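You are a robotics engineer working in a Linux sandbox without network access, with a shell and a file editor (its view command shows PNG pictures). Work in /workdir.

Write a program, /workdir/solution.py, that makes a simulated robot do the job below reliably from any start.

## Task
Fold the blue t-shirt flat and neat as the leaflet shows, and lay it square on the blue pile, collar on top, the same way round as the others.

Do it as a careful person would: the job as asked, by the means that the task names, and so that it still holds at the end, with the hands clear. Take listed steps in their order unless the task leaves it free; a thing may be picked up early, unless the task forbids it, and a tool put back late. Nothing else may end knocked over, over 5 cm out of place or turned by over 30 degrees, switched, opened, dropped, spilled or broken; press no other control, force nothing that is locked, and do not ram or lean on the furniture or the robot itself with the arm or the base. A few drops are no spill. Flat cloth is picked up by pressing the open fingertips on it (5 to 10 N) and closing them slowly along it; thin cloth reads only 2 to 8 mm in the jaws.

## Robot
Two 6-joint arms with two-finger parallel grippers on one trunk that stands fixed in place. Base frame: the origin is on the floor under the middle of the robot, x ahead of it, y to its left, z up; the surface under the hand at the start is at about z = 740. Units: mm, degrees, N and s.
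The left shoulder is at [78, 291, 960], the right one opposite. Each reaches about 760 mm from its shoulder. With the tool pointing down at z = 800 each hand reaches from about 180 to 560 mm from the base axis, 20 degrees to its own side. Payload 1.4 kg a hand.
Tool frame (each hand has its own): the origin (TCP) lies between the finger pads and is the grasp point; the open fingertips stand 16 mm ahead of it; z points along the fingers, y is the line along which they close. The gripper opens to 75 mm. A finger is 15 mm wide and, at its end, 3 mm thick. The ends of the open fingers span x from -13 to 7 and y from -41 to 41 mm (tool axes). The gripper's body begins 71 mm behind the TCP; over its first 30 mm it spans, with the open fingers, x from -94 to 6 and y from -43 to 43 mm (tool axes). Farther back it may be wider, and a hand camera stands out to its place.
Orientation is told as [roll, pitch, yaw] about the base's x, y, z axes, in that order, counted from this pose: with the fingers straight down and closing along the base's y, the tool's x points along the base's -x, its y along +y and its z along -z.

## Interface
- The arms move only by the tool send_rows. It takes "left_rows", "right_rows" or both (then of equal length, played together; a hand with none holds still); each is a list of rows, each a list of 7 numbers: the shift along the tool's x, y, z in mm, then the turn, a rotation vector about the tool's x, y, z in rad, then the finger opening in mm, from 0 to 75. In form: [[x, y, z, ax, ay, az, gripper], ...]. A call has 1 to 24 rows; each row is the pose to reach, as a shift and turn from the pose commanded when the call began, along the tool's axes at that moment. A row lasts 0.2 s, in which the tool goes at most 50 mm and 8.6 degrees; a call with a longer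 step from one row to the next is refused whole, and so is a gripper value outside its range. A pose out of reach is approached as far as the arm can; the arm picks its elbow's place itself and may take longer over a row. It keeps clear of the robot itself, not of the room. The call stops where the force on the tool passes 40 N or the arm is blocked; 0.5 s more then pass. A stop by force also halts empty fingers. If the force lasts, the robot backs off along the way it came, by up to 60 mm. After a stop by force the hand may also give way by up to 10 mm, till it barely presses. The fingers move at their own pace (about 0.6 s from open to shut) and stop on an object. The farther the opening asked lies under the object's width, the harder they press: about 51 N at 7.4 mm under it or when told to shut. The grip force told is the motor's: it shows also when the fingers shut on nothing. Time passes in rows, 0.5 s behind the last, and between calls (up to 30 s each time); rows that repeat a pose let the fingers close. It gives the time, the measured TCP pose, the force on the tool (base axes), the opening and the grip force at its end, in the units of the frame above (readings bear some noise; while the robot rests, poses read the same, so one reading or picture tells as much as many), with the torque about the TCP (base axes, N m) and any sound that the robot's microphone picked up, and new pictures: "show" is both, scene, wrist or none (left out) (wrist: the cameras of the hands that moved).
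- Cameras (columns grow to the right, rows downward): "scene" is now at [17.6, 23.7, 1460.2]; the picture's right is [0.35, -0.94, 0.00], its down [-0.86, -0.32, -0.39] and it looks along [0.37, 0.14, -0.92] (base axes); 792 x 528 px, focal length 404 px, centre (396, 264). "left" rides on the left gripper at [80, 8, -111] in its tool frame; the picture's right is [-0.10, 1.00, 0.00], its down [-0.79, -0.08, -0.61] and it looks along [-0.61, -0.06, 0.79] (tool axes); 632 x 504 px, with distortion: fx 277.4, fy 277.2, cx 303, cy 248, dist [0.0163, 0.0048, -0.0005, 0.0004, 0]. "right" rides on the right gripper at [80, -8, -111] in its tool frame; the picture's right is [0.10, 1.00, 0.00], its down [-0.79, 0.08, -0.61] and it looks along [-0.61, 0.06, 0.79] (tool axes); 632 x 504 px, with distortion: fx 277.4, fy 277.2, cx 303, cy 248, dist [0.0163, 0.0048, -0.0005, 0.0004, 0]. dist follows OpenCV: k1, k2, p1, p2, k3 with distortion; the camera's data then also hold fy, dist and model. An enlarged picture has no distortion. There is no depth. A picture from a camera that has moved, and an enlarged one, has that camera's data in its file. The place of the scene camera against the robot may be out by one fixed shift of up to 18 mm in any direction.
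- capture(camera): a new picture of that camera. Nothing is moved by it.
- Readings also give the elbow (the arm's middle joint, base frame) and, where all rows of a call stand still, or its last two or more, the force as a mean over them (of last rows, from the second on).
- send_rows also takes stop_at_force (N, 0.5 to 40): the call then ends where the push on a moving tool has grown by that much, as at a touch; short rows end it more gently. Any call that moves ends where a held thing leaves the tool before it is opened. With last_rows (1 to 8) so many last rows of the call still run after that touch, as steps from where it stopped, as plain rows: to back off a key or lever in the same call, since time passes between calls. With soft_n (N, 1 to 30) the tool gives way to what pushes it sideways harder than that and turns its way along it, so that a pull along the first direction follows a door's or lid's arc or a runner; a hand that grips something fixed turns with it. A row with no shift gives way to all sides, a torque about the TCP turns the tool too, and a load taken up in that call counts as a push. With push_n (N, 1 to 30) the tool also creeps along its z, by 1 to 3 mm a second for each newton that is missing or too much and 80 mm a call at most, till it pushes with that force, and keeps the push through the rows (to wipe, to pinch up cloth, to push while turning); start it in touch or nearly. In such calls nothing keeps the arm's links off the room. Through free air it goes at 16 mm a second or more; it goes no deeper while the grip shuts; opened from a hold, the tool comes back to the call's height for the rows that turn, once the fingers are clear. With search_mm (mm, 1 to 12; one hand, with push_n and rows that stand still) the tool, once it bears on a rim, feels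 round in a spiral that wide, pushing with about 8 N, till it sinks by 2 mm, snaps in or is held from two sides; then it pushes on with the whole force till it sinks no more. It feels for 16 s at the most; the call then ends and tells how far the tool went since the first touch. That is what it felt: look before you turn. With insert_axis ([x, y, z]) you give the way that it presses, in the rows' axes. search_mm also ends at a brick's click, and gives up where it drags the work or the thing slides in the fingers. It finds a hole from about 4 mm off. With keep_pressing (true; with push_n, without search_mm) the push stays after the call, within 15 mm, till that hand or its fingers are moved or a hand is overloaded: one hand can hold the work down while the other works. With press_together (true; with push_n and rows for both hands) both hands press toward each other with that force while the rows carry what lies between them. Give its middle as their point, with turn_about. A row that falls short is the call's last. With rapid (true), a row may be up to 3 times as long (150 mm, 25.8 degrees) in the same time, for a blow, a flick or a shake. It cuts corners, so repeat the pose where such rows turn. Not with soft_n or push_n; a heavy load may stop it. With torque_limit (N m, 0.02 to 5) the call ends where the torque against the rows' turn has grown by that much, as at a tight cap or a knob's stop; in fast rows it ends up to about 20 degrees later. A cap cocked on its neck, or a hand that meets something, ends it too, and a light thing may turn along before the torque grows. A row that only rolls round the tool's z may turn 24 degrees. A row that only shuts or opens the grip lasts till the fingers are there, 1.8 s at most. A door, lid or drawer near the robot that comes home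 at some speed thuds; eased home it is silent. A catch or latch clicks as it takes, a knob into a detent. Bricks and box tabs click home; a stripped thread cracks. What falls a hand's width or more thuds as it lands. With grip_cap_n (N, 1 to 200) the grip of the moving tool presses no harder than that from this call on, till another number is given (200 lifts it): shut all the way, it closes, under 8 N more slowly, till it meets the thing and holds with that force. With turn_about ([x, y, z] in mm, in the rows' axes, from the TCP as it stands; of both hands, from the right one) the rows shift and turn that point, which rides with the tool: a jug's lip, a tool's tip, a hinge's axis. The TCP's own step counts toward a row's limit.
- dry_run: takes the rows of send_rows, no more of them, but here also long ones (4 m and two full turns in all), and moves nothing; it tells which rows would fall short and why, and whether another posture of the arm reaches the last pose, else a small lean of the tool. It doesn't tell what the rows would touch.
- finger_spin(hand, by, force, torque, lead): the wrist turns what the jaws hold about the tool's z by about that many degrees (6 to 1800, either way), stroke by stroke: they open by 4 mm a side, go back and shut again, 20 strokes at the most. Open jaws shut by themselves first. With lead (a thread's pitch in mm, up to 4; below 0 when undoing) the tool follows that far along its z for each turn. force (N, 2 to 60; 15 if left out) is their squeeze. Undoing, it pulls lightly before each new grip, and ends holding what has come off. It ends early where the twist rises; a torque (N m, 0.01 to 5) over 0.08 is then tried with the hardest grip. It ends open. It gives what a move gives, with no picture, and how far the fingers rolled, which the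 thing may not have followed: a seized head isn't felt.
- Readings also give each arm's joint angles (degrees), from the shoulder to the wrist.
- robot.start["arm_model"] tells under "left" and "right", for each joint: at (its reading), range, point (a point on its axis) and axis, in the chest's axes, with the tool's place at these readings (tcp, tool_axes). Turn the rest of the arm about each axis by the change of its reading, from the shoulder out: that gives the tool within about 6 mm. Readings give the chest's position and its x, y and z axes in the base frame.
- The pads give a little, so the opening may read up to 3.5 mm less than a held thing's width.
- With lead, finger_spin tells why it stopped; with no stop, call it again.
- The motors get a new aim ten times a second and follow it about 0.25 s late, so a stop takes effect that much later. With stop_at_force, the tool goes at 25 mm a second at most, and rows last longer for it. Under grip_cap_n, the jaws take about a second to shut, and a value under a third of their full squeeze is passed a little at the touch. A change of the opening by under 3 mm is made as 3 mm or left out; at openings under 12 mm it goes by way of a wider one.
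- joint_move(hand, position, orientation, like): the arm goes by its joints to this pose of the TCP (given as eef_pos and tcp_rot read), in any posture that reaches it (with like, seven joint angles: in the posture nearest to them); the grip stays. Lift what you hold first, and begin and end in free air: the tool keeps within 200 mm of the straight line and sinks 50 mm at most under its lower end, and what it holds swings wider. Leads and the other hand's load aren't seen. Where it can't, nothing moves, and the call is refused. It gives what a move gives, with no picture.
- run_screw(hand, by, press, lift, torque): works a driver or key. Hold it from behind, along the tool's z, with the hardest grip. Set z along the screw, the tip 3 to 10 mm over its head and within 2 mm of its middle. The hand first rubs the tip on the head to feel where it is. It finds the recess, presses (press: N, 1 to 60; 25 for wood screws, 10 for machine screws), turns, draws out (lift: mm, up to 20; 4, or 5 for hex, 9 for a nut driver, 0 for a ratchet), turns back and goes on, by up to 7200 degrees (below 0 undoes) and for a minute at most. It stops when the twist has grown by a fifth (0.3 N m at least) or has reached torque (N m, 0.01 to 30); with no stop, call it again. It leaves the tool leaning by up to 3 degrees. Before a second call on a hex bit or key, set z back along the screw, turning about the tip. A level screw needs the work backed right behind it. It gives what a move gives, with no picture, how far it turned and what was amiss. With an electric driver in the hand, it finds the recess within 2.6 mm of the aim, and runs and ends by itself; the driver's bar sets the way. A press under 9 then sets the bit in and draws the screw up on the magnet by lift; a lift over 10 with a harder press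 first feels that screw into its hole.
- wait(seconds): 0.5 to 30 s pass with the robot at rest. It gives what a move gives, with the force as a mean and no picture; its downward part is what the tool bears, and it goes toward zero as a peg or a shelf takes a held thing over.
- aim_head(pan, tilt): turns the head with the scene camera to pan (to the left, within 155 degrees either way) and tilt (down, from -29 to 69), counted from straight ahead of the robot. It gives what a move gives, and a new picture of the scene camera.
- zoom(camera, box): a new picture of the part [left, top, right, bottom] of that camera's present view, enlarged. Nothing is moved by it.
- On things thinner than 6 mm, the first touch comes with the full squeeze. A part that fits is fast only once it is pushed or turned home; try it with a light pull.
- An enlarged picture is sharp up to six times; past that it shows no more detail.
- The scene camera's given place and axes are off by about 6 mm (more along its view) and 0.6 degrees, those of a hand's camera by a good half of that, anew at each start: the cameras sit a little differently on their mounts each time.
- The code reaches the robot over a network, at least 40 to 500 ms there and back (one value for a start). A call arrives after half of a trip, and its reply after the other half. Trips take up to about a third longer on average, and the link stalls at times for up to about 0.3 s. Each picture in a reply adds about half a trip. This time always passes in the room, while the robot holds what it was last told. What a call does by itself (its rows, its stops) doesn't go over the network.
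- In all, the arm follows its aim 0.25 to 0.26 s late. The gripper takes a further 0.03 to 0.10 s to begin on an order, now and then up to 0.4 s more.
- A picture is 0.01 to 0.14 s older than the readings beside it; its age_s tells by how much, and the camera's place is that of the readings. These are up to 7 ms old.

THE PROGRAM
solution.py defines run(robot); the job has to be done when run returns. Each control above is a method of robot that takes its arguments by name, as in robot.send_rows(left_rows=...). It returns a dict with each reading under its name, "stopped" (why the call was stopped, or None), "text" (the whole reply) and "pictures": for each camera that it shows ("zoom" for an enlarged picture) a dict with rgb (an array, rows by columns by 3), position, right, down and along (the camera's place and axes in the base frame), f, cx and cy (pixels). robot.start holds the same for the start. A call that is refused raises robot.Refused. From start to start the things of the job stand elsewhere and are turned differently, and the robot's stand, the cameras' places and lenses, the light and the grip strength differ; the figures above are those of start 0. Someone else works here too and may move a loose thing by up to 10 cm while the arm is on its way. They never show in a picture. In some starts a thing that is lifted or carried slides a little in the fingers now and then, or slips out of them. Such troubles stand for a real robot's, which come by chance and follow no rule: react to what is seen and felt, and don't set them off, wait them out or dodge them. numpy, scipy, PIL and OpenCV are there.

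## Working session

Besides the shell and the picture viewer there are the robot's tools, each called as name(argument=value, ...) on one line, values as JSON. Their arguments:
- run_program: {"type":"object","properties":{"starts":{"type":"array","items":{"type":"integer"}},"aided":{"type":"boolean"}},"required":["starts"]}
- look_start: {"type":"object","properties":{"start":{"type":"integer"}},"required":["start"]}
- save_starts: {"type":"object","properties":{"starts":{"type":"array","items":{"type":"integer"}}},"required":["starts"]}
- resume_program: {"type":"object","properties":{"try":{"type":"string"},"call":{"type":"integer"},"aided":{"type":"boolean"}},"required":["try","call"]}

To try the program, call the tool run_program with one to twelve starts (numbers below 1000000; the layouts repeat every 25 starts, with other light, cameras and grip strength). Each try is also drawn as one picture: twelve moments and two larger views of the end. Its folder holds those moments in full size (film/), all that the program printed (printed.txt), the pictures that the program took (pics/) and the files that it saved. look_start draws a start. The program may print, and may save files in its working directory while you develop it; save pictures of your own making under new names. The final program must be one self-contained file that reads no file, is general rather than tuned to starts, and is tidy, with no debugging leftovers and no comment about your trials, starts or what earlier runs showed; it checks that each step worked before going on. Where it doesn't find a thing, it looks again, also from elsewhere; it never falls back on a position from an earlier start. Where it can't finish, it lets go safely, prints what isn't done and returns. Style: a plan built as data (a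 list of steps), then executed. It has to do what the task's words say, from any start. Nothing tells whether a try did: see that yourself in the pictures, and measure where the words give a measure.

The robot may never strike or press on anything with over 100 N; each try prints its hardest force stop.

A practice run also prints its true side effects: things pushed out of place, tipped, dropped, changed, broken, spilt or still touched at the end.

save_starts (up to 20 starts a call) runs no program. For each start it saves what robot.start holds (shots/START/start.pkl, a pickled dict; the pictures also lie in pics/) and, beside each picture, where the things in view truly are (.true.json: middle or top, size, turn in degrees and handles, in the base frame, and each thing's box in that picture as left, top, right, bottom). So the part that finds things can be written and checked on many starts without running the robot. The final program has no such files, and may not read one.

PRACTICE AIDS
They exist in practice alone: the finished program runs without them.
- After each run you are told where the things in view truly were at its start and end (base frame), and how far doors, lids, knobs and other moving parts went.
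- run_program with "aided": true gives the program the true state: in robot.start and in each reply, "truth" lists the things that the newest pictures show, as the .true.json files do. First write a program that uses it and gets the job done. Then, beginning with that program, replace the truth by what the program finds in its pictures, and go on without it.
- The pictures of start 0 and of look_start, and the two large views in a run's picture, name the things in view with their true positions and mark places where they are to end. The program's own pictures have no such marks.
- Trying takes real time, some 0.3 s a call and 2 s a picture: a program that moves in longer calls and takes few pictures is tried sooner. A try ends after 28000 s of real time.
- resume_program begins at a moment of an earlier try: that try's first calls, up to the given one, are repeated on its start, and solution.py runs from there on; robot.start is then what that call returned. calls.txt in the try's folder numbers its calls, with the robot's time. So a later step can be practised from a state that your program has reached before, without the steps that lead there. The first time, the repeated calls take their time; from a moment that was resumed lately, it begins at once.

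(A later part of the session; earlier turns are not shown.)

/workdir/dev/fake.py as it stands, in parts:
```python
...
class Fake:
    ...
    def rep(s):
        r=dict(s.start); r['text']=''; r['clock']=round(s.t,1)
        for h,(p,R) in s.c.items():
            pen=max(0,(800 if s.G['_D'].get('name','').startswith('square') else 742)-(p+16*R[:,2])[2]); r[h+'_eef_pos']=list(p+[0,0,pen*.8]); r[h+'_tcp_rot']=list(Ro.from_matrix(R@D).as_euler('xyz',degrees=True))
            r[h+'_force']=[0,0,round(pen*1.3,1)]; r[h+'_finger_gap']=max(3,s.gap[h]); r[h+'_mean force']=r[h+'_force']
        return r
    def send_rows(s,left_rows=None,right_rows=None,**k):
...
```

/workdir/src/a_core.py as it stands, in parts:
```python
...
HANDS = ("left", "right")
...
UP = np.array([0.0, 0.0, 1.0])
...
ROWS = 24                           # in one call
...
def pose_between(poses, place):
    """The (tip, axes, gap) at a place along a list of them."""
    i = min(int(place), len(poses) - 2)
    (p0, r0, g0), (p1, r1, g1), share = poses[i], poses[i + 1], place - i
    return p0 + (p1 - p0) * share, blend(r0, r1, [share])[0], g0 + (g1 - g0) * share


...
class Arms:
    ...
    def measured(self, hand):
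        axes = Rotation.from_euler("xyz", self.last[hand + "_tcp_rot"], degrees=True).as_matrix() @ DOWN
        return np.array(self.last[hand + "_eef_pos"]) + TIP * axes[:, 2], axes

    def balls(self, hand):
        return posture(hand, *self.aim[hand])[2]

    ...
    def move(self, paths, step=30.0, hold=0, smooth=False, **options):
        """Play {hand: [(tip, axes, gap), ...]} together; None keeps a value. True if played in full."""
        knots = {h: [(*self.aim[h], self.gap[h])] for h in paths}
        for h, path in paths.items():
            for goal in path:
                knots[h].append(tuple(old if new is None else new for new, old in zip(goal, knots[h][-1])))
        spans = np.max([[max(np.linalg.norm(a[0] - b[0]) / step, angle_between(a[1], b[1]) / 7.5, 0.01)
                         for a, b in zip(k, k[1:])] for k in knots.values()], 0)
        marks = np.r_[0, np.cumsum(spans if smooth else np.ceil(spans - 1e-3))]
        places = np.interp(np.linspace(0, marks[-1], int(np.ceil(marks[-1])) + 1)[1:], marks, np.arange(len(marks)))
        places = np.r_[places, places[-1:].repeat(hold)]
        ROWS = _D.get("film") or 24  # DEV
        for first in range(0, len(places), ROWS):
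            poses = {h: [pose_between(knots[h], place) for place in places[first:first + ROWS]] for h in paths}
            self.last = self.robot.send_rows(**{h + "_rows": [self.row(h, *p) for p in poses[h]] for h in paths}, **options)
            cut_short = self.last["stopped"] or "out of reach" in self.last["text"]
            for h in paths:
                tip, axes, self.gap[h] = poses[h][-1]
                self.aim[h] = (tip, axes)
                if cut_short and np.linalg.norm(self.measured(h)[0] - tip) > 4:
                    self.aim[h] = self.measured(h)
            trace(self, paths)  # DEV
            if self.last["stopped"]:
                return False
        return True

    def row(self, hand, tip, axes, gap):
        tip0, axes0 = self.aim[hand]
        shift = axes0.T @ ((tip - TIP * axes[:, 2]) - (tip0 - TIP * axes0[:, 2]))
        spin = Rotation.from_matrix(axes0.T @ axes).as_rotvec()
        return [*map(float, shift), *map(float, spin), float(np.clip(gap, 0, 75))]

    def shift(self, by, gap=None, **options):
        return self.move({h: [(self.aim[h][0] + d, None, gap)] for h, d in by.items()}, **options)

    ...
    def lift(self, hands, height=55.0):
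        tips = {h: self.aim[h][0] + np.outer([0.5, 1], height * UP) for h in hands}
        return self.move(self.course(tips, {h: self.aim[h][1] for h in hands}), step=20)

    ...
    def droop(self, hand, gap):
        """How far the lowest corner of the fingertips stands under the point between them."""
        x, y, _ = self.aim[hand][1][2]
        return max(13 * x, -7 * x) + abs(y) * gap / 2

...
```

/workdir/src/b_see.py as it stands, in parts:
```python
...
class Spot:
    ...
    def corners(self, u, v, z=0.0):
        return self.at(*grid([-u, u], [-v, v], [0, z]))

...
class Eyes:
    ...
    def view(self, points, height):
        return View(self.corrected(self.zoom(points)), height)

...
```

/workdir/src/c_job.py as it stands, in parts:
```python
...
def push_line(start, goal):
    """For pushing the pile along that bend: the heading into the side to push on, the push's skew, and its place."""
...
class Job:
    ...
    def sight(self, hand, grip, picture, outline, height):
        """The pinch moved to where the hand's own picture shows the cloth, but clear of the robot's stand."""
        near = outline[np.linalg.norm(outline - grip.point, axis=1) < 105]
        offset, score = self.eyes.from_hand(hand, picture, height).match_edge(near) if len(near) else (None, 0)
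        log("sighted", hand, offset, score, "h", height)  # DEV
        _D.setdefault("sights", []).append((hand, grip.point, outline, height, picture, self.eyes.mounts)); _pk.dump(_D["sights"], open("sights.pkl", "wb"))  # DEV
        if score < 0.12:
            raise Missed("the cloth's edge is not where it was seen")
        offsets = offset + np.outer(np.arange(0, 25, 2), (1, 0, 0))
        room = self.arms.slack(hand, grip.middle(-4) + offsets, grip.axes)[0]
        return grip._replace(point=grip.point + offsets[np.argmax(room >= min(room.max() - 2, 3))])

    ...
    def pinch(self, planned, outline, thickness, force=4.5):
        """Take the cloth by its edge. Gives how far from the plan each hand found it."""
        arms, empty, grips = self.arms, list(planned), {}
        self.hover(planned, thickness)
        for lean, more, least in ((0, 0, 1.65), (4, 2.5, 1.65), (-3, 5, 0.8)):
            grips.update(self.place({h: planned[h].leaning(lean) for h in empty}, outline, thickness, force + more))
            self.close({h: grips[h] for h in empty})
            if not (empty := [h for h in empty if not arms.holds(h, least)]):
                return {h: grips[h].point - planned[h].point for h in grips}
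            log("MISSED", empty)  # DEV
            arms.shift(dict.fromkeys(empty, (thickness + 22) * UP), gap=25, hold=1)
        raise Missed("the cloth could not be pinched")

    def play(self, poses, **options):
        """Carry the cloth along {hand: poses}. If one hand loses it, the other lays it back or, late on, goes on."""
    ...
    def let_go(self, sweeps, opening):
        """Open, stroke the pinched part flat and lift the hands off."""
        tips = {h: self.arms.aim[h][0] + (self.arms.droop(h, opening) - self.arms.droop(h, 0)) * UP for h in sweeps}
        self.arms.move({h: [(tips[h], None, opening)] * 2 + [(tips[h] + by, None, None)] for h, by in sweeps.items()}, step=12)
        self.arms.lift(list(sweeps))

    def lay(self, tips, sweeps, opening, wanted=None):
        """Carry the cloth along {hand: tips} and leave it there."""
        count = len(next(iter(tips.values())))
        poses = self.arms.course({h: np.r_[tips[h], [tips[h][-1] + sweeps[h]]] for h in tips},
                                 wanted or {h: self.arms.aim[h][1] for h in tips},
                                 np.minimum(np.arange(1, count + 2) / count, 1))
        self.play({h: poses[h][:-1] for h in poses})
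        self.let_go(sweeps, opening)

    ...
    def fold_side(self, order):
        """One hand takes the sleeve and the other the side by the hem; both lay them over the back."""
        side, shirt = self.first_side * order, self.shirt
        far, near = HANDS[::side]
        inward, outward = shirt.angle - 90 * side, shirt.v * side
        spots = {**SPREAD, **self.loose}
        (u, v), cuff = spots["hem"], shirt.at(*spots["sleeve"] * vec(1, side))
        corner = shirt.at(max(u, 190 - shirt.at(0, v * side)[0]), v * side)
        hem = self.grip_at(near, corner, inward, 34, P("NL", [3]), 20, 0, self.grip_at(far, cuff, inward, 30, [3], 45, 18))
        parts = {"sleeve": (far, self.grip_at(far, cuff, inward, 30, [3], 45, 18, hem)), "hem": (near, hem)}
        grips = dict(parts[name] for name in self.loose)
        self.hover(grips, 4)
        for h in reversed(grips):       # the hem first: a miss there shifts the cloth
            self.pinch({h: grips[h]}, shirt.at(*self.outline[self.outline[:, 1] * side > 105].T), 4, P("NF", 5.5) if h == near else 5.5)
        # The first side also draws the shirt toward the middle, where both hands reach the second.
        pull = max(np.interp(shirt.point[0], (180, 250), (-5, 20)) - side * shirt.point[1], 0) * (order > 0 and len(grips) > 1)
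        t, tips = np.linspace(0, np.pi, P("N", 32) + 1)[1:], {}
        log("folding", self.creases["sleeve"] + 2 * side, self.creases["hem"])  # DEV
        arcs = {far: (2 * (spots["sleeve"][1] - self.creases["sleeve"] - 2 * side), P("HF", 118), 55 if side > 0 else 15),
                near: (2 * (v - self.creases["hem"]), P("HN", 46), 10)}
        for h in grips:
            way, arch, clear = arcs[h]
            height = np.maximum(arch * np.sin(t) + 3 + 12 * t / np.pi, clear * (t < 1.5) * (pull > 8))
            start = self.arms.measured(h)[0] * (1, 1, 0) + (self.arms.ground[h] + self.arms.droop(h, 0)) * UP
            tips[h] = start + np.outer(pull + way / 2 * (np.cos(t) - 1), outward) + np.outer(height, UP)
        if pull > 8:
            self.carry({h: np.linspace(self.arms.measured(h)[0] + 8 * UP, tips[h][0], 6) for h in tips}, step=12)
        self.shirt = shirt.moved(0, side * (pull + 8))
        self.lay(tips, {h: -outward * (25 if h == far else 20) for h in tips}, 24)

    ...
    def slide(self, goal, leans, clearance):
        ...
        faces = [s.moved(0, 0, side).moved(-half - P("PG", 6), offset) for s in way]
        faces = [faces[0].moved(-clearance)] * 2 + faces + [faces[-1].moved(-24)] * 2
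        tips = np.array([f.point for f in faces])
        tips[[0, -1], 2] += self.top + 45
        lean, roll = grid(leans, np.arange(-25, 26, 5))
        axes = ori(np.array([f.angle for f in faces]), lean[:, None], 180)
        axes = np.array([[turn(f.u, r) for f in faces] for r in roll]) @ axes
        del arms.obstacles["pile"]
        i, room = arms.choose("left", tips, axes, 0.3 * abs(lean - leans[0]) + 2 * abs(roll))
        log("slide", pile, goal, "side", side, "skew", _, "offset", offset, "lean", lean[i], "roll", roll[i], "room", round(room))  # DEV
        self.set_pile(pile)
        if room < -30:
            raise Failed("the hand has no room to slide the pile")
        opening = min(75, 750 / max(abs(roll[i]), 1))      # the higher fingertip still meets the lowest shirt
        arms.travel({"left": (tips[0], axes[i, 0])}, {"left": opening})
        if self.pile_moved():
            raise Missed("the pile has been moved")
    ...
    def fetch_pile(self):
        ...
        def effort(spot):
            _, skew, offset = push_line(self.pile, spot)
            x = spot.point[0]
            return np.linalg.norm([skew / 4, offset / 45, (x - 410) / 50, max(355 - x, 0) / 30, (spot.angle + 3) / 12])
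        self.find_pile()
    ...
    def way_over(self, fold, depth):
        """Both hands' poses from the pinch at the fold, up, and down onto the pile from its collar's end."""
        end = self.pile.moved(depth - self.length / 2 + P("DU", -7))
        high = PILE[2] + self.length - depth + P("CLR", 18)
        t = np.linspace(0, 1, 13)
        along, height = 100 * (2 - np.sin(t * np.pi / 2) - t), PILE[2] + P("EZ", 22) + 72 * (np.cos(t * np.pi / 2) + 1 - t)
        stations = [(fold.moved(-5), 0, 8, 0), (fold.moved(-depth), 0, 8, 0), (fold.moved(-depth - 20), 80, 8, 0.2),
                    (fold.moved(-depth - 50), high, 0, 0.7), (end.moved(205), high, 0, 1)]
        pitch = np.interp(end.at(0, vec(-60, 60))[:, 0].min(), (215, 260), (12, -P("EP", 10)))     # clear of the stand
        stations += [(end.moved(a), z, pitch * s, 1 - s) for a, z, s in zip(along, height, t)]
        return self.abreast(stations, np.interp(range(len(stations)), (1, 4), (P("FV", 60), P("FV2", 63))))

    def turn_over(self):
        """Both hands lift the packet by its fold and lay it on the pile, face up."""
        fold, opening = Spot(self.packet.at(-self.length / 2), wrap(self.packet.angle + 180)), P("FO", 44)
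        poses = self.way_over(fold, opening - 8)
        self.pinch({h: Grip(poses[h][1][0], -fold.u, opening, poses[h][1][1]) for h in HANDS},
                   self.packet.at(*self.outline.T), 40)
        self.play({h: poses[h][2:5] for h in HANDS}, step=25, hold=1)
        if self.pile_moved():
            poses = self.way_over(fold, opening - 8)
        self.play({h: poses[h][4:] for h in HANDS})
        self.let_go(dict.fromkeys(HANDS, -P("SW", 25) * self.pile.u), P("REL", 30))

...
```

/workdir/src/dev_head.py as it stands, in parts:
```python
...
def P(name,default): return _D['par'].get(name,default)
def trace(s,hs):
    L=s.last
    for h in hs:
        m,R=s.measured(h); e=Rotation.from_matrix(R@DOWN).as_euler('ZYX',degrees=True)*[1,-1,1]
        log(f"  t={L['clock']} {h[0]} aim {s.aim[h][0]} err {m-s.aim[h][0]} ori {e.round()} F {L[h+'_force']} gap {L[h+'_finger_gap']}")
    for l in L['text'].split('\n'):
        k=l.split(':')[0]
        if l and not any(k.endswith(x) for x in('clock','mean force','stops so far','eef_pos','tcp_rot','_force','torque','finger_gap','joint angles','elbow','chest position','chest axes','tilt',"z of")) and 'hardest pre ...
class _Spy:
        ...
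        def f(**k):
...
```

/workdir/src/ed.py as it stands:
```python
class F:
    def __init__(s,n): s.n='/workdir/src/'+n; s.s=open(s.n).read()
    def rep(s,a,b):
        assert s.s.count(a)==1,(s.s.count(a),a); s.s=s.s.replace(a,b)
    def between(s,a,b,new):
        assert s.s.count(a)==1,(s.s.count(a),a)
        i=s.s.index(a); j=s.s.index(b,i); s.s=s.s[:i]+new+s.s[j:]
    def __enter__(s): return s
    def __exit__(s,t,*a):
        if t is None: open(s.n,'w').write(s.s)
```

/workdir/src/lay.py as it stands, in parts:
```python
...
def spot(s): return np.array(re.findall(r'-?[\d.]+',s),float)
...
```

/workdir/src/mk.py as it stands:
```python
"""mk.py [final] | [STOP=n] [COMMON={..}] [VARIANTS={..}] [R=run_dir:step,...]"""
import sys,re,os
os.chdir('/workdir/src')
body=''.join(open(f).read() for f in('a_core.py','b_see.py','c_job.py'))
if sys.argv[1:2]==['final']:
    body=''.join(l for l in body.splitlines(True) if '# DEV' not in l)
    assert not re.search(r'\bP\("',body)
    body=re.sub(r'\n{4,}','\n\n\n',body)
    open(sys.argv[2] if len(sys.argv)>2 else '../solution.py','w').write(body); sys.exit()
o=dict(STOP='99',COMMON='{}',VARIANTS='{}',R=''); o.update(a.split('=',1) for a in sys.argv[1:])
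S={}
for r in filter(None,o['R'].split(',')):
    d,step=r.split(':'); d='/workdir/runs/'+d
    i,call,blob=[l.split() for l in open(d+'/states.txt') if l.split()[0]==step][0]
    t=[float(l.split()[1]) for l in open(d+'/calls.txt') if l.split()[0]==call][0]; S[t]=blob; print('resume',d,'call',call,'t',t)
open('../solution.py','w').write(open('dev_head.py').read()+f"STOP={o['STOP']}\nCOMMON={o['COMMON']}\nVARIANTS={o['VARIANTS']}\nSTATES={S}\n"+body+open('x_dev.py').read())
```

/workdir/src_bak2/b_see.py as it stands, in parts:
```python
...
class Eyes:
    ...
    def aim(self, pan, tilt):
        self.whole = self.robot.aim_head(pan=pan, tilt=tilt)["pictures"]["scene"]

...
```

View /workdir/pics/m.png

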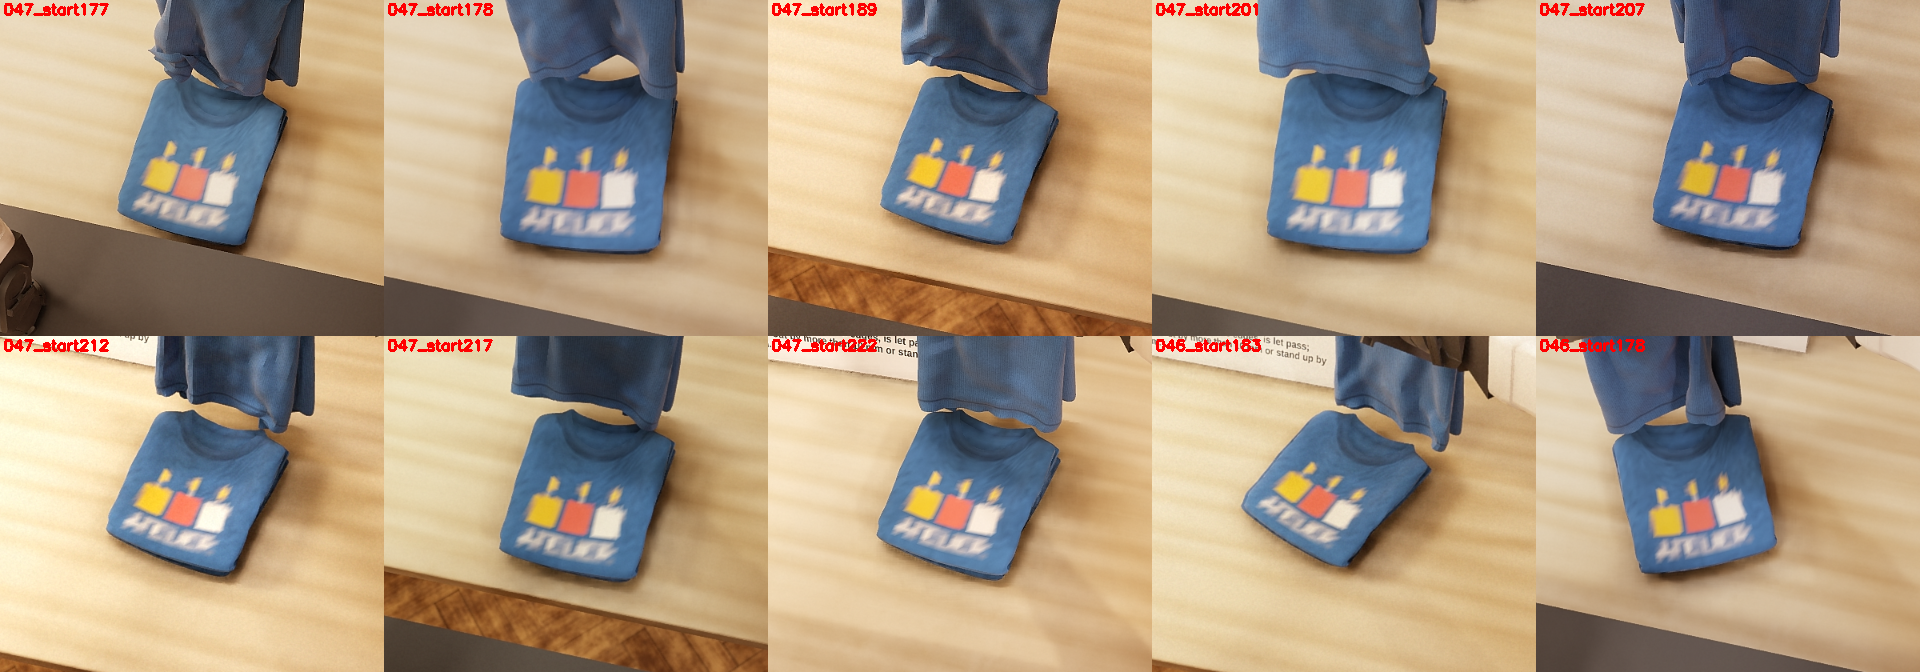

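```bash
cd /workdir/src; python3 - <<'E'
from ed import F
with F('a_core.py') as f:
    f.between('        places = np.r_[places, places[-1:].repeat(hold)]','    def row(self','''        poses = {h: [pose_between(knots[h], place) for place in np.r_[places, places[-1:].repeat(hold)]] for h in paths}
        self.last = self.robot.send_rows(**{h + "_rows": [self.row(h, *p) for p in poses[h][:ROWS]] for h in paths}, **options)
        cut_short, lack = self.last["stopped"] or "out of reach" in self.last["text"], 0
        for h in paths:
            tip, axes, self.gap[h] = poses[h][:ROWS][-1]
            off = np.linalg.norm(self.measured(h)[0] - tip) if cut_short else 0
            self.aim[h], lack = self.measured(h) if off > 4 else (tip, axes), max(lack, off)
        trace(self, paths)  # DEV
        if self.last["stopped"] or lack > 30:
            return False
        return len(places) + hold <= ROWS or self.move({h: poses[h][ROWS:] for h in paths}, step, **options)

''')
with F('c_job.py') as f:
    f.rep('np.arange(0, 25, 2), (1, 0, 0))','np.arange(0, 41, 2), (1, 0, 0))')
    f.rep('for lean, more, least in ((0, 0, 1.65), (4, 2.5, 1.65), (-3, 5, 0.8)):','for lean, more, least in ((0, 0, 1.65), (-2.5, 2, 1.65), (2.5, 4, 0.8)):')
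    f.rep('P("NL", [3])','P("NL", [0])'); f.rep('P("NF", 5.5)','P("NF", 8.5)')
    f.rep('''            _, skew, offset = push_line(self.pile, spot)
            x = spot.point[0]
            return np.linalg.norm([skew / 4,''','''            side, skew, offset = push_line(self.pile, spot)
            x = spot.point[0]
            return np.linalg.norm([side + 90, skew / 4,''')
    f.rep('0.3 * abs(lean - leans[0]) + 2 * abs(roll))','0.3 * abs(lean - leans[0]) + 3 * abs(roll))')
    f.rep('''        self.play({h: poses[h][4:] for h in HANDS})
''','''        self.play({h: poses[h][4:] for h in HANDS}, show="wrist")
        self.eyes.view(self.pile.corners(190, 190), 66)  # DEV
''')
E
cat fake.py; python3 mk.py STOP=9 R=047_start217:9,047_start178:9,047_start177:9
```

```text
import sys,os,time,pickle,numpy as np
sys.path.insert(0,'/workdir/dev'); import importlib.util
sp=importlib.util.spec_from_file_location('f0','/workdir/dev/fake.py'); f0=importlib.util.module_from_spec(sp); sp.loader.exec_module(f0)
os.makedirs('/tmp/fk',exist_ok=True)
ANG=[5.4,-0.1,0.2,-0.1,-0.7,2.2,-0.9,-1.1,0.1,-0.1,3.6,-0.1,-0.1,-0.3,-0.1,-1.4,0.1,-2.2,1.5,-0.9,-0.5,0.1,0.1,1.4,-1.9]
def one(k):
    os.makedirs(f'/tmp/fk/{k}',exist_ok=True); os.chdir(f'/tmp/fk/{k}')
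    G={'print':lambda *a,**k:print(*a,**k) if 'file' in k or 'Could' in a[0] else None}; exec(compile(open('/workdir/solution.py').read(),'solution.py','exec'),G)
    J,Spot,Eyes=G['Job'],G['Spot'],G['Eyes']; l=G['LAYOUTS'][k]; PARK=G['PARK']
    class V:
        cam={'position':np.array([20,20,1460.])}; z=742
        def __init__(s,*a): pass
        def match_outline(s,o,g,*a): return g,1
        def reach(s,st,d): return np.full(len(st),63.)
        def without(s,p): return s
    def locate(s):
        s.shirt=Spot(l[:2],ANG[k]); s.set_pile(Spot(l[2:4],l[4])); s.length=222; s.first_hem=l[0]; s.first_side=-1 if l[1]>0 else 1; fr=G['turn'](np.array([0,1.,0]),30); s.arms.obstacles['leaflet']=(s.shirt.at(434,435)+fr@[50,0,150],fr,np.array([50,300,160.])); return True
    Eyes.look_elsewhere=lambda s,*a:setattr(s,"whole",f.start["pictures"]["scene"]); J.locate=locate; G['View']=V; Eyes.zoom=lambda s,p:s.whole; Eyes.view=lambda s,*a:V(); Eyes.fingertip_error=lambda s,*a:np.zeros(3)
    def ok(s,*a):
        s.arms.travel(PARK); s.outline=np.array([[445.,0]]); return True
    def sidein(s,*a):
        s.shirt=s.shirt.moved(-10); return ok(s)
    def over(s):
        s.top=66; s.packet=s.pile.moved(10,10,5); s.set_pile(s.pile); return ok(s)
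    for n in 'corner_is_clear hem_is_clear hem_is_up is_turned find_pile'.split(): setattr(J,n,ok)
    J.side_is_in=sidein; J.is_over=over; J.pile_moved=lambda s:False
    J.sight=lambda s,h,g,*a:g
    G['PLAN'][:]=[st._replace(act=getattr(J,st.act.__name__),check=getattr(J,st.check.__name__)) for st in G['PLAN']]
    if os.environ.get('SKIP'):
        def skip(s,*a): s.packet=Spot((435,np.clip(l[1],-40,40)),0)
        for i in range(2,7): G['PLAN'][i]=G['PLAN'][i]._replace(act=skip)
    f=f0.Fake(k,G); t=time.time(); G['run'](f)
    rooms={}; step=None
    for ln in open('log.txt'):
        if ln.startswith('STEP'): step=ln.split()[1]
        if ' room ' in ln and not ln.startswith('STEP'):
            r=float(ln.split()[-1])
            if r<0: rooms[step+ln.split()[0]]=min(rooms.get(step+ln.split()[0],0),r)
        if ln.startswith('travel lack') and float(ln.split()[2])>0: rooms[step+'travel']=-float(ln.split()[2])
    return f'{k} t {round(f.t)} cpu {round(time.time()-t)} { {a:b for a,b in f.bad.items() if a[1]>30 or b<-7} } {rooms}'
if __name__=='__main__':
    from multiprocessing import Pool
    with Pool(2) as p:
        for r in p.imap(one,[int(a) for a in sys.argv[1:]] or range(25)): print(r,flush=True)
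resume /workdir/runs/047_start217 call 100 t 178.9
resume /workdir/runs/047_start178 call 208 t 281.3
resume /workdir/runs/047_start177 call 151 t 236.2
```

```bash
cd /workdir/src; python3 row.py 046 6:-1,7:-1 135 0.88 8; cp ../pics/m.png ../pics/m2.png
```

```text
(no output)
```

View /workdir/pics/m2.png

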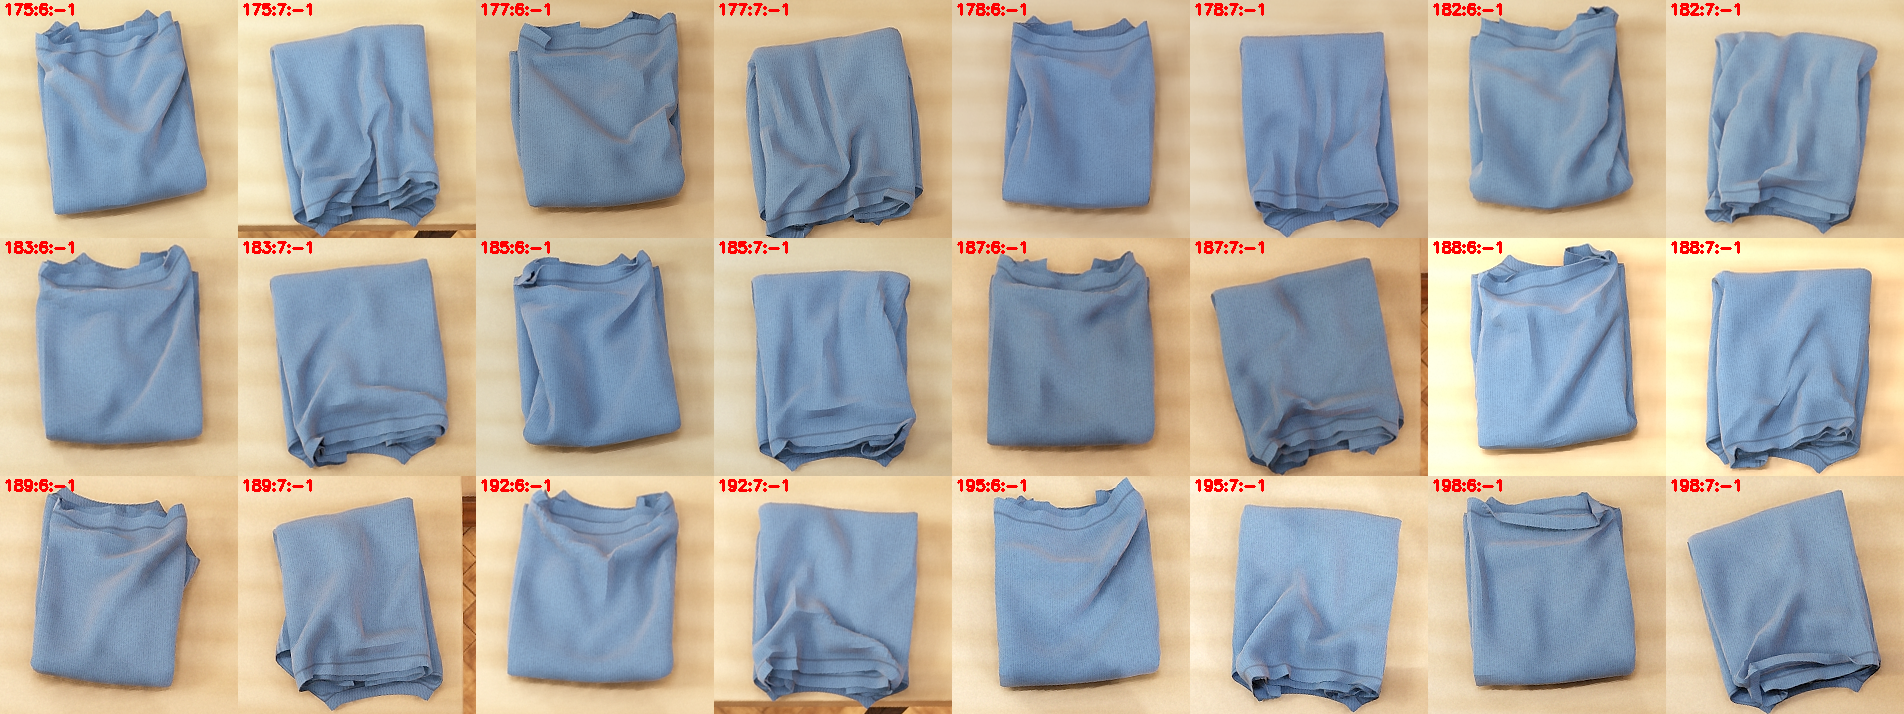

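```bash
cd /workdir/src; python3 - <<'E'
from ed import F
with F('c_job.py') as f:
    f.between('        """Open, stroke the pinched part flat','    def lay(self','''        """Open, stroke the pinched part flat, and go on upward so that it cannot fall back."""
        arms = self.arms
        tips = {h: arms.aim[h][0] + (arms.droop(h, opening) - arms.droop(h, 0)) * UP for h in sweeps}
        arms.move({h: [(tips[h], None, opening)] * 2 + [(tips[h] + by, None, None), (tips[h] + 1.7 * by + 16 * UP, None, None)]
                   for h, by in sweeps.items()}, step=12)
        arms.lift(list(sweeps), 45)

''')
    f.rep('[tips[h][-1] + sweeps[h]]]','[tips[h][-1] + 1.4 * sweeps[h]]]')
    f.rep('''        self.eyes.view(self.pile.corners(190, 190), 66)  # DEV
''','''        if high := {h: (3 - sag) * UP for h in HANDS if (sag := self.arms.sag(h)) > 6}:
            self.arms.shift(high)
        self.eyes.view(self.pile.corners(190, 190), 66)  # DEV
''')
    f.rep('P("DU", -7)','P("DU", -4)')
with F('a_core.py') as f:
    f.rep('''    def balls(self, hand):''','''    def sag(self, hand):
        """How far the hand has come to rest above its aim."""
        return self.measured(hand)[0][2] - self.aim[hand][0][2]

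    def balls(self, hand):''')
E
sed -i 's/s.shirt.at(434,435)/s.shirt.at(414,395)/' fake.py; python3 mk.py; python3 fake.py 2 8 10 12 19 24 0 9
```

```text
2 t 332 cpu 3 {} {'2course': -9.0, '4course': -1.0}
8 t 296 cpu 3 {} {'9abreast': -2.0}
10 t 281 cpu 3 {} {'2course': -1.0, '4course': -2.0, '5drag': -14.11}
12 t 292 cpu 3 {} {'9abreast': -2.0}
19 t 337 cpu 3 {} {'2course': -7.0, '4course': -1.0}
24 t 313 cpu 3 {} {'2course': -1.0, '4course': -2.0}
0 t 257 cpu 2 {} {'2course': -1.0, '4course': -2.0}
9 t 327 cpu 3 {} {'2course': -8.0, '4course': -1.0}
```

```bash
cd /workdir/src; python3 fake.py | cut -c1-120; grep -h "^drag" /tmp/fk/*/log.txt | awk '{printf "%s %d %d; ", $2,$3,$5}'; grep -A9 "^drag" /tmp/fk/10/log.txt | cut -c1-120
```

```text
0 t 257 cpu 2 {} {'2course': -1.0, '4course': -2.0}
1 t 303 cpu 3 {} {'2course': -1.0, '4course': -3.0}
2 t 332 cpu 3 {} {'2course': -9.0, '4course': -1.0}
3 t 311 cpu 3 {} {'2course': -1.0, '4course': -3.0}
4 t 273 cpu 3 {} {'4course': -2.0}
5 t 271 cpu 3 {} {'2course': -2.0, '4course': -2.0}
6 t 291 cpu 3 {} {'2course': -8.0, '4course': -1.0}
7 t 293 cpu 3 {('left plate', 40): -4.0} {'2grip': -1.0, '2course': -11.0, '4course': -1.0}
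8 t 296 cpu 3 {} {'9abreast': -2.0}
9 t 327 cpu 3 {} {'2course': -8.0, '4course': -1.0}
10 t 281 cpu 3 {} {'2course': -1.0, '4course': -2.0, '5drag': -14.11}
11 t 268 cpu 3 {} {'2course': -1.0, '4course': -3.0}
12 t 292 cpu 3 {} {'9abreast': -2.0}
13 t 292 cpu 3 {} {'2course': -9.0, '4course': -1.0}
14 t 250 cpu 2 {} {'9abreast': -2.0}
15 t 271 cpu 3 {} {'4course': -2.0}
16 t 286 cpu 3 {} {'2course': -2.0, '4course': -3.0}
17 t 249 cpu 2 {} {}
18 t 314 cpu 3 {} {'4course': -3.0}
19 t 337 cpu 3 {} {'2course': -7.0, '4course': -1.0}
20 t 289 cpu 3 {} {'4course': -1.0}
21 t 267 cpu 2 {} {'2course': -1.0, '4course': -3.0}
22 t 312 cpu 3 {} {'2course': -1.0, '4course': -2.0}
23 t 292 cpu 3 {} {'2course': -10.0, '4course': -1.0}
24 t 313 cpu 3 {} {'2course': -1.0, '4course': -2.0}
right 63 11; right 74 -14; right 63 11; left 18 12; right 65 11; right 35 11; right 63 11; right 60 11; left 16 12; right 66 11; right 20 12; right 66 11; right 14 12; right 66 11; right 63 11; right 13 11; right 22 12; right 66 11; right 44 11; right 63 11; left 43 11; right 47 5; left 17 12; right 66 11; right 26 12; right 65 11; right 17 12; right 66 11; drag right 74.35 room -14.11
  t=111.3 r aim [590.6 -18.9 794.6] err [0. 0. 0.] ori [116.   2. -48.] F [0, 0, 0.0] gap 3
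  t=112.4 r aim [577.2  26.2 790. ] err [0. 0. 0.] ori [122.   0. -50.] F [0, 0, 0.0] gap 3
  t=113.7 r aim [577.2  26.2 749. ] err [0. 0. 0.] ori [122.   0. -50.] F [0, 0, 0.0] gap 3
  t=114.8 r aim [577.2  26.2 745.5] err [0. 0. 0.] ori [122.   0. -50.] F [0, 0, 0.0] gap 3
  t=115.9 r aim [577.2  26.2 742. ] err [0. 0. 0.] ori [122.   0. -50.] F [0, 0, 0.0] gap 3
  t=117.0 r aim [577.2  26.2 738.5] err [0.  0.  2.8] ori [122.   0. -50.] F [0, 0, 4.6] gap 3
  t=119.9 r aim [655.4  31.1 738.5] err [0.  0.  2.8] ori [122.   0. -50.] F [0, 0, 4.6] gap 3
course right [0. 0. 0.] room 0
  t=121.6 r aim [655.4  31.1 793.5] err [0. 0. 0.] ori [122.   0. -50.] F [0, 0, 0.0] gap 3
```

run_program(starts=[227,228,233,235,238,242,244,226,230,234,240,249], aided=true)

```text
start 227: the program ran to its end; ended at 301 s after 183 calls; force stops 0; side effects: none; picture: runs/051_start227/film.png
truly, at the start (base frame, mm): blue t-shirt middle [406.0, 14.0, 742.0], its own corners (two of the hem, then the upper outer ends) [[175.0, -153.0, 742.0], [174.0, 180.0, 742.0], [519.0, 267.0, 743.0], [522.0, -238.0, 743.0]], the middle of its top edge [609.0, 15.0, 742.0], 100% lying open; folded blue t-shirt middle [356.0, 450.0, 771.0], turned -111.0 degrees; folded blue t-shirt middle [366.0, 453.0, 750.0], turned -114.0 degrees
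truly, at the end (base frame, mm): blue t-shirt middle [350.0, 442.0, 797.0], its own corners (two of the hem, then the upper outer ends) [[449.0, 451.0, 799.0], [406.0, 330.0, 784.0], [408.0, 449.0, 799.0], [360.0, 400.0, 797.0]], the middle of its top edge [449.0, 410.0, 793.0], 27% lying open; red pillar candle middle [237.0, 620.0, 771.0], turned 90.0 degrees; folded blue t-shirt middle [360.0, 433.0, 771.0], turned -107.0 degrees; candle socket middle [237.0, 705.0, 748.0], turned 90.0 degrees; folded blue t-shirt middle [366.0, 429.0, 750.0], turned -109.0 degrees; top frame middle [352.0, 660.0, 746.0], turned -90.0 degrees; lantern roof middle [497.0, 660.0, 772.0], turned -90.0 degrees; lantern base middle [357.0, 830.0, 752.0], turned -90.0 degrees
The shirt is folded and lies on the pile.

start 228: the program ran to its end; ended at 541 s after 485 calls; force stops 9, the hardest at 47 N; side effects: none; picture: runs/051_start228/film.png
truly, at the start (base frame, mm): blue t-shirt middle [428.0, 0.0, 742.0], its own corners (two of the hem, then the upper outer ends) [[197.0, -167.0, 742.0], [197.0, 166.0, 742.0], [543.0, 252.0, 743.0], [543.0, -252.0, 743.0]], the middle of its top edge [631.0, 0.0, 742.0], 100% lying open; folded blue t-shirt middle [373.0, 442.0, 771.0], turned -115.0 degrees; folded blue t-shirt middle [382.0, 446.0, 750.0], turned -117.0 degrees
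truly, at the end (base frame, mm): blue t-shirt middle [495.0, 21.0, 750.0], its own corners (two of the hem, then the upper outer ends) [[279.0, -49.0, 761.0], [308.0, 55.0, 753.0], [606.0, 7.0, 757.0], [604.0, 95.0, 765.0]], the middle of its top edge [690.0, 15.0, 742.0], 43% lying open; red pillar candle middle [237.0, 620.0, 771.0], turned 90.0 degrees; candle socket middle [237.0, 705.0, 748.0], turned 90.0 degrees; folded blue t-shirt middle [373.0, 442.0, 771.0], turned -115.0 degrees; folded blue t-shirt middle [382.0, 446.0, 750.0], turned -117.0 degrees; top frame middle [352.0, 660.0, 746.0], turned -90.0 degrees; lantern base middle [357.0, 830.0, 752.0], turned -90.0 degrees; lantern roof middle [497.0, 660.0, 772.0], turned -90.0 degrees
Could not fold the hem to the collar: the cloth could not be pinched.
Not done: fold the hem to the collar; turn the packet round; slide the pile within reach of both hands; turn the packet over and lay it square on the pile

start 233: the program ran to its end; ended at 281 s after 190 calls; force stops 0; side effects: none; picture: runs/051_start233/film.png
truly, at the start (base frame, mm): blue t-shirt middle [528.0, 50.0, 742.0], its own corners (two of the hem, then the upper outer ends) [[297.0, -117.0, 742.0], [297.0, 216.0, 742.0], [643.0, 302.0, 743.0], [643.0, -202.0, 743.0]], the middle of its top edge [731.0, 50.0, 742.0], 100% lying open; folded blue t-shirt middle [528.0, 471.0, 771.0], turned -62.0 degrees; folded blue t-shirt middle [535.0, 475.0, 750.0], turned -65.0 degrees
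truly, at the end (base frame, mm): blue t-shirt middle [514.0, 453.0, 795.0], its own corners (two of the hem, then the upper outer ends) [[625.0, 520.0, 793.0], [612.0, 425.0, 786.0], [554.0, 492.0, 788.0], [533.0, 420.0, 800.0]], the middle of its top edge [623.0, 434.0, 783.0], 27% lying open; red pillar candle middle [337.0, 670.0, 771.0], turned 90.0 degrees; candle socket middle [337.0, 755.0, 748.0], turned 90.0 degrees; top frame middle [452.0, 710.0, 746.0], turned -90.0 degrees
Could not turn the packet over and lay it square on the pile: the shirt does not lie square on the pile.
Not done: turn the packet over and lay it square on the pile

start 235: the program ran to its end; ended at 263 s after 158 calls; force stops 0; side effects: none; picture: runs/051_start235/film.png
truly, at the start (base frame, mm): blue t-shirt middle [431.0, -143.0, 742.0], its own corners (two of the hem, then the upper outer ends) [[210.0, -323.0, 742.0], [190.0, 9.0, 741.0], [530.0, 116.0, 743.0], [562.0, -387.0, 743.0]], the middle of its top edge [633.0, -130.0, 742.0], 100% lying open; folded blue t-shirt middle [385.0, 347.0, 771.0], turned -103.0 degrees; folded blue t-shirt middle [395.0, 346.0, 750.0], turned -106.0 degrees
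truly, at the end (base frame, mm): blue t-shirt middle [376.0, 342.0, 794.0], its own corners (two of the hem, then the upper outer ends) [[462.0, 365.0, 790.0], [471.0, 277.0, 791.0], [440.0, 366.0, 802.0], [403.0, 286.0, 791.0]], the middle of its top edge [487.0, 313.0, 783.0], 29% lying open; red pillar candle middle [287.0, 520.0, 771.0], turned 90.0 degrees; candle socket middle [287.0, 605.0, 748.0], turned 90.0 degrees; top frame middle [402.0, 560.0, 746.0], turned -90.0 degrees; folded blue t-shirt middle [393.0, 338.0, 771.0], turned -101.0 degrees; folded blue t-shirt middle [401.0, 330.0, 750.0], turned -102.0 degrees; lantern base middle [407.0, 730.0, 752.0], turned -90.0 degrees
The shirt is folded and lies on the pile.

start 238: the program ran to its end; ended at 279 s after 178 calls; force stops 0; side effects: none; picture: runs/051_start238/film.png
truly, at the start (base frame, mm): blue t-shirt middle [408.0, 23.0, 742.0], its own corners (two of the hem, then the upper outer ends) [[175.0, -142.0, 742.0], [178.0, 191.0, 742.0], [525.0, 274.0, 743.0], [521.0, -230.0, 743.0]], the middle of its top edge [611.0, 22.0, 742.0], 100% lying open; folded blue t-shirt middle [374.0, 436.0, 771.0], turned -101.0 degrees; folded blue t-shirt middle [383.0, 434.0, 750.0], turned -103.0 degrees
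truly, at the end (base frame, mm): blue t-shirt middle [372.0, 432.0, 796.0], its own corners (two of the hem, then the upper outer ends) [[482.0, 502.0, 772.0], [457.0, 381.0, 786.0], [412.0, 479.0, 801.0], [392.0, 368.0, 814.0]], the middle of its top edge [491.0, 423.0, 783.0], 28% lying open; red pillar candle middle [237.0, 620.0, 771.0], turned 90.0 degrees; candle socket middle [237.0, 705.0, 748.0], turned 90.0 degrees; folded blue t-shirt middle [379.0, 422.0, 771.0], turned -98.0 degrees; top frame middle [352.0, 660.0, 746.0], turned -90.0 degrees; folded blue t-shirt middle [389.0, 415.0, 750.0], turned -99.0 degrees; lantern base middle [357.0, 830.0, 752.0], turned -90.0 degrees; lantern roof middle [497.0, 660.0, 772.0], turned -90.0 degrees
The shirt is folded and lies on the pile.

start 242: the program ran to its end; ended at 227 s after 138 calls; force stops 0; side effects: none; picture: runs/051_start242/film.png
truly, at the start (base frame, mm): blue t-shirt middle [497.0, 55.0, 742.0], its own corners (two of the hem, then the upper outer ends) [[260.0, -103.0, 742.0], [272.0, 230.0, 742.0], [621.0, 303.0, 743.0], [603.0, -201.0, 743.0]], the middle of its top edge [700.0, 48.0, 742.0], 100% lying open; folded blue t-shirt middle [397.0, 413.0, 771.0], turned -96.0 degrees; folded blue t-shirt middle [407.0, 410.0, 750.0], turned -99.0 degrees
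truly, at the end (base frame, mm): blue t-shirt middle [399.0, 415.0, 794.0], its own corners (two of the hem, then the upper outer ends) [[502.0, 450.0, 785.0], [504.0, 351.0, 788.0], [442.0, 453.0, 800.0], [424.0, 359.0, 796.0]], the middle of its top edge [510.0, 410.0, 787.0], 29% lying open; red pillar candle middle [337.0, 670.0, 771.0], turned 90.0 degrees; folded blue t-shirt middle [401.0, 407.0, 771.0], turned -94.0 degrees; folded blue t-shirt middle [410.0, 404.0, 750.0], turned -95.0 degrees; candle socket middle [337.0, 755.0, 748.0], turned 90.0 degrees; top frame middle [452.0, 710.0, 746.0], turned -90.0 degrees
The shirt is folded and lies on the pile.

start 244: the program ran to its end; ended at 317 s after 197 calls; force stops 0; side effects: none; picture: runs/051_start244/film.png
truly, at the start (base frame, mm): blue t-shirt middle [410.0, -55.0, 742.0], its own corners (two of the hem, then the upper outer ends) [[176.0, -218.0, 742.0], [181.0, 115.0, 742.0], [529.0, 195.0, 743.0], [521.0, -309.0, 743.0]], the middle of its top edge [613.0, -58.0, 742.0], 100% lying open; folded blue t-shirt middle [327.0, 365.0, 771.0], turned -113.0 degrees; folded blue t-shirt middle [336.0, 370.0, 750.0], turned -116.0 degrees
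truly, at the end (base frame, mm): blue t-shirt middle [334.0, 354.0, 794.0], its own corners (two of the hem, then the upper outer ends) [[442.0, 378.0, 786.0], [424.0, 261.0, 787.0], [383.0, 400.0, 802.0], [374.0, 320.0, 789.0]], the middle of its top edge [440.0, 321.0, 783.0], 28% lying open; red pillar candle middle [237.0, 570.0, 771.0], turned 90.0 degrees; candle socket middle [237.0, 655.0, 748.0], turned 90.0 degrees; top frame middle [352.0, 610.0, 746.0], turned -90.0 degrees; folded blue t-shirt middle [341.0, 351.0, 771.0], turned -104.0 degrees; folded blue t-shirt middle [351.0, 348.0, 750.0], turned -106.0 degrees; lantern base middle [357.0, 780.0, 752.0], turned -90.0 degrees; lantern roof middle [497.0, 610.0, 772.0], turned -90.0 degrees
The shirt is folded and lies on the pile.

start 226: the program ran to its end; ended at 300 s after 214 calls; force stops 0; side effects: none; picture: runs/051_start226/film.png
truly, at the start (base frame, mm): blue t-shirt middle [428.0, 0.0, 742.0], its own corners (two of the hem, then the upper outer ends) [[197.0, -167.0, 742.0], [197.0, 166.0, 742.0], [543.0, 252.0, 743.0], [543.0, -252.0, 743.0]], the middle of its top edge [631.0, 0.0, 742.0], 100% lying open; folded blue t-shirt middle [331.0, 366.0, 771.0], turned -70.0 degrees; folded blue t-shirt middle [340.0, 375.0, 750.0], turned -72.0 degrees
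truly, at the end (base frame, mm): blue t-shirt middle [287.0, 343.0, 797.0], its own corners (two of the hem, then the upper outer ends) [[360.0, 450.0, 804.0], [424.0, 370.0, 785.0], [262.0, 383.0, 794.0], [328.0, 295.0, 798.0]], the middle of its top edge [361.0, 383.0, 811.0], 26% lying open; red pillar candle middle [237.0, 620.0, 771.0], turned 90.0 degrees; candle socket middle [237.0, 705.0, 748.0], turned 90.0 degrees; folded blue t-shirt middle [330.0, 364.0, 771.0], turned -63.0 degrees; top frame middle [352.0, 660.0, 746.0], turned -90.0 degrees; folded blue t-shirt middle [340.0, 359.0, 750.0], turned -66.0 degrees; lantern base middle [357.0, 830.0, 752.0], turned -90.0 degrees
Could not turn the packet over and lay it square on the pile: the shirt does not lie square on the pile.
Not done: turn the packet over and lay it square on the pile

start 230: the program ran to its end; ended at 275 s after 147 calls; force stops 0; side effects: none; picture: runs/051_start230/film.png
truly, at the start (base frame, mm): blue t-shirt middle [450.0, -70.0, 742.0], its own corners (two of the hem, then the upper outer ends) [[225.0, -245.0, 742.0], [213.0, 88.0, 742.0], [556.0, 187.0, 743.0], [574.0, -318.0, 743.0]], the middle of its top edge [653.0, -62.0, 742.0], 100% lying open; folded blue t-shirt middle [427.0, 356.0, 771.0], turned -106.0 degrees; folded blue t-shirt middle [436.0, 356.0, 750.0], turned -108.0 degrees
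truly, at the end (base frame, mm): blue t-shirt middle [422.0, 346.0, 794.0], its own corners (two of the hem, then the upper outer ends) [[531.0, 347.0, 793.0], [518.0, 290.0, 788.0], [459.0, 386.0, 796.0], [432.0, 279.0, 797.0]], the middle of its top edge [527.0, 303.0, 789.0], 27% lying open; red pillar candle middle [287.0, 570.0, 771.0], turned 90.0 degrees; candle socket middle [287.0, 655.0, 748.0], turned 90.0 degrees; top frame middle [402.0, 610.0, 746.0], turned -90.0 degrees; folded blue t-shirt middle [429.0, 343.0, 771.0], turned -103.0 degrees; folded blue t-shirt middle [437.0, 337.0, 750.0], turned -104.0 degrees; lantern base middle [407.0, 780.0, 752.0], turned -90.0 degrees
The shirt is folded and lies on the pile.

start 234: the program ran to its end; ended at 325 s after 212 calls; force stops 0; side effects: none; picture: runs/051_start234/film.png
truly, at the start (base frame, mm): blue t-shirt middle [409.0, -26.0, 742.0], its own corners (two of the hem, then the upper outer ends) [[177.0, -192.0, 742.0], [178.0, 141.0, 742.0], [525.0, 226.0, 743.0], [523.0, -278.0, 743.0]], the middle of its top edge [612.0, -26.0, 742.0], 100% lying open; folded blue t-shirt middle [427.0, 434.0, 771.0], turned -67.0 degrees; folded blue t-shirt middle [435.0, 441.0, 750.0], turned -70.0 degrees; leaflet middle [733.0, 390.0, 873.0], turned -87.0 degrees
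truly, at the end (base frame, mm): blue t-shirt middle [416.0, 432.0, 794.0], its own corners (two of the hem, then the upper outer ends) [[494.0, 509.0, 788.0], [529.0, 414.0, 786.0], [452.0, 483.0, 802.0], [473.0, 415.0, 798.0]], the middle of its top edge [523.0, 455.0, 785.0], 28% lying open; red pillar candle middle [237.0, 620.0, 771.0], turned 90.0 degrees; candle socket middle [237.0, 705.0, 748.0], turned 90.0 degrees; top frame middle [352.0, 660.0, 746.0], turned -90.0 degrees; folded blue t-shirt middle [425.0, 430.0, 771.0], turned -69.0 degrees; folded blue t-shirt middle [435.0, 432.0, 750.0], turned -71.0 degrees; lantern roof middle [497.0, 660.0, 772.0], turned -90.0 degrees; lantern base middle [357.0, 830.0, 752.0], turned -90.0 degrees
The shirt is folded and lies on the pile.

start 240: the program ran to its end; ended at 261 s after 141 calls; force stops 0; side effects: none; picture: runs/051_start240/film.png
truly, at the start (base frame, mm): blue t-shirt middle [456.0, -60.0, 742.0], its own corners (two of the hem, then the upper outer ends) [[221.0, -221.0, 742.0], [229.0, 112.0, 742.0], [575.0, 188.0, 742.0], [565.0, -315.0, 743.0]], the middle of its top edge [659.0, -65.0, 742.0], 100% lying open; folded blue t-shirt middle [470.0, 322.0, 771.0], turned -74.0 degrees; folded blue t-shirt middle [480.0, 334.0, 750.0], turned -76.0 degrees
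truly, at the end (base frame, mm): blue t-shirt middle [466.0, 309.0, 795.0], its own corners (two of the hem, then the upper outer ends) [[542.0, 344.0, 796.0], [586.0, 267.0, 790.0], [488.0, 368.0, 798.0], [519.0, 281.0, 791.0]], the middle of its top edge [580.0, 327.0, 783.0], 28% lying open; red pillar candle middle [287.0, 570.0, 771.0], turned 90.0 degrees; candle socket middle [287.0, 655.0, 748.0], turned 90.0 degrees; top frame middle [402.0, 610.0, 746.0], turned -90.0 degrees; lantern base middle [407.0, 780.0, 752.0], turned -90.0 degrees; folded blue t-shirt middle [475.0, 316.0, 771.0], turned -74.0 degrees
The shirt is folded and lies on the pile.

start 249: the program ran to its end; ended at 292 s after 185 calls; force stops 0; side effects: none; picture: runs/051_start249/film.png
truly, at the start (base frame, mm): blue t-shirt middle [453.0, 112.0, 742.0], its own corners (two of the hem, then the upper outer ends) [[216.0, -46.0, 742.0], [227.0, 286.0, 742.0], [577.0, 360.0, 743.0], [559.0, -144.0, 743.0]], the middle of its top edge [656.0, 105.0, 742.0], 100% lying open; folded blue t-shirt middle [407.0, 493.0, 771.0], turned -71.0 degrees; folded blue t-shirt middle [416.0, 503.0, 750.0], turned -74.0 degrees
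truly, at the end (base frame, mm): blue t-shirt middle [389.0, 485.0, 794.0], its own corners (two of the hem, then the upper outer ends) [[466.0, 565.0, 791.0], [497.0, 488.0, 789.0], [421.0, 542.0, 791.0], [438.0, 450.0, 796.0]], the middle of its top edge [496.0, 526.0, 785.0], 26% lying open; red pillar candle middle [287.0, 720.0, 771.0], turned 90.0 degrees; folded blue t-shirt middle [408.0, 488.0, 771.0], turned -72.0 degrees; folded blue t-shirt middle [417.0, 491.0, 750.0], turned -73.0 degrees; candle socket middle [287.0, 805.0, 748.0], turned 90.0 degrees; top frame middle [402.0, 760.0, 746.0], turned -90.0 degrees
The shirt is folded and lies on the pile.
```

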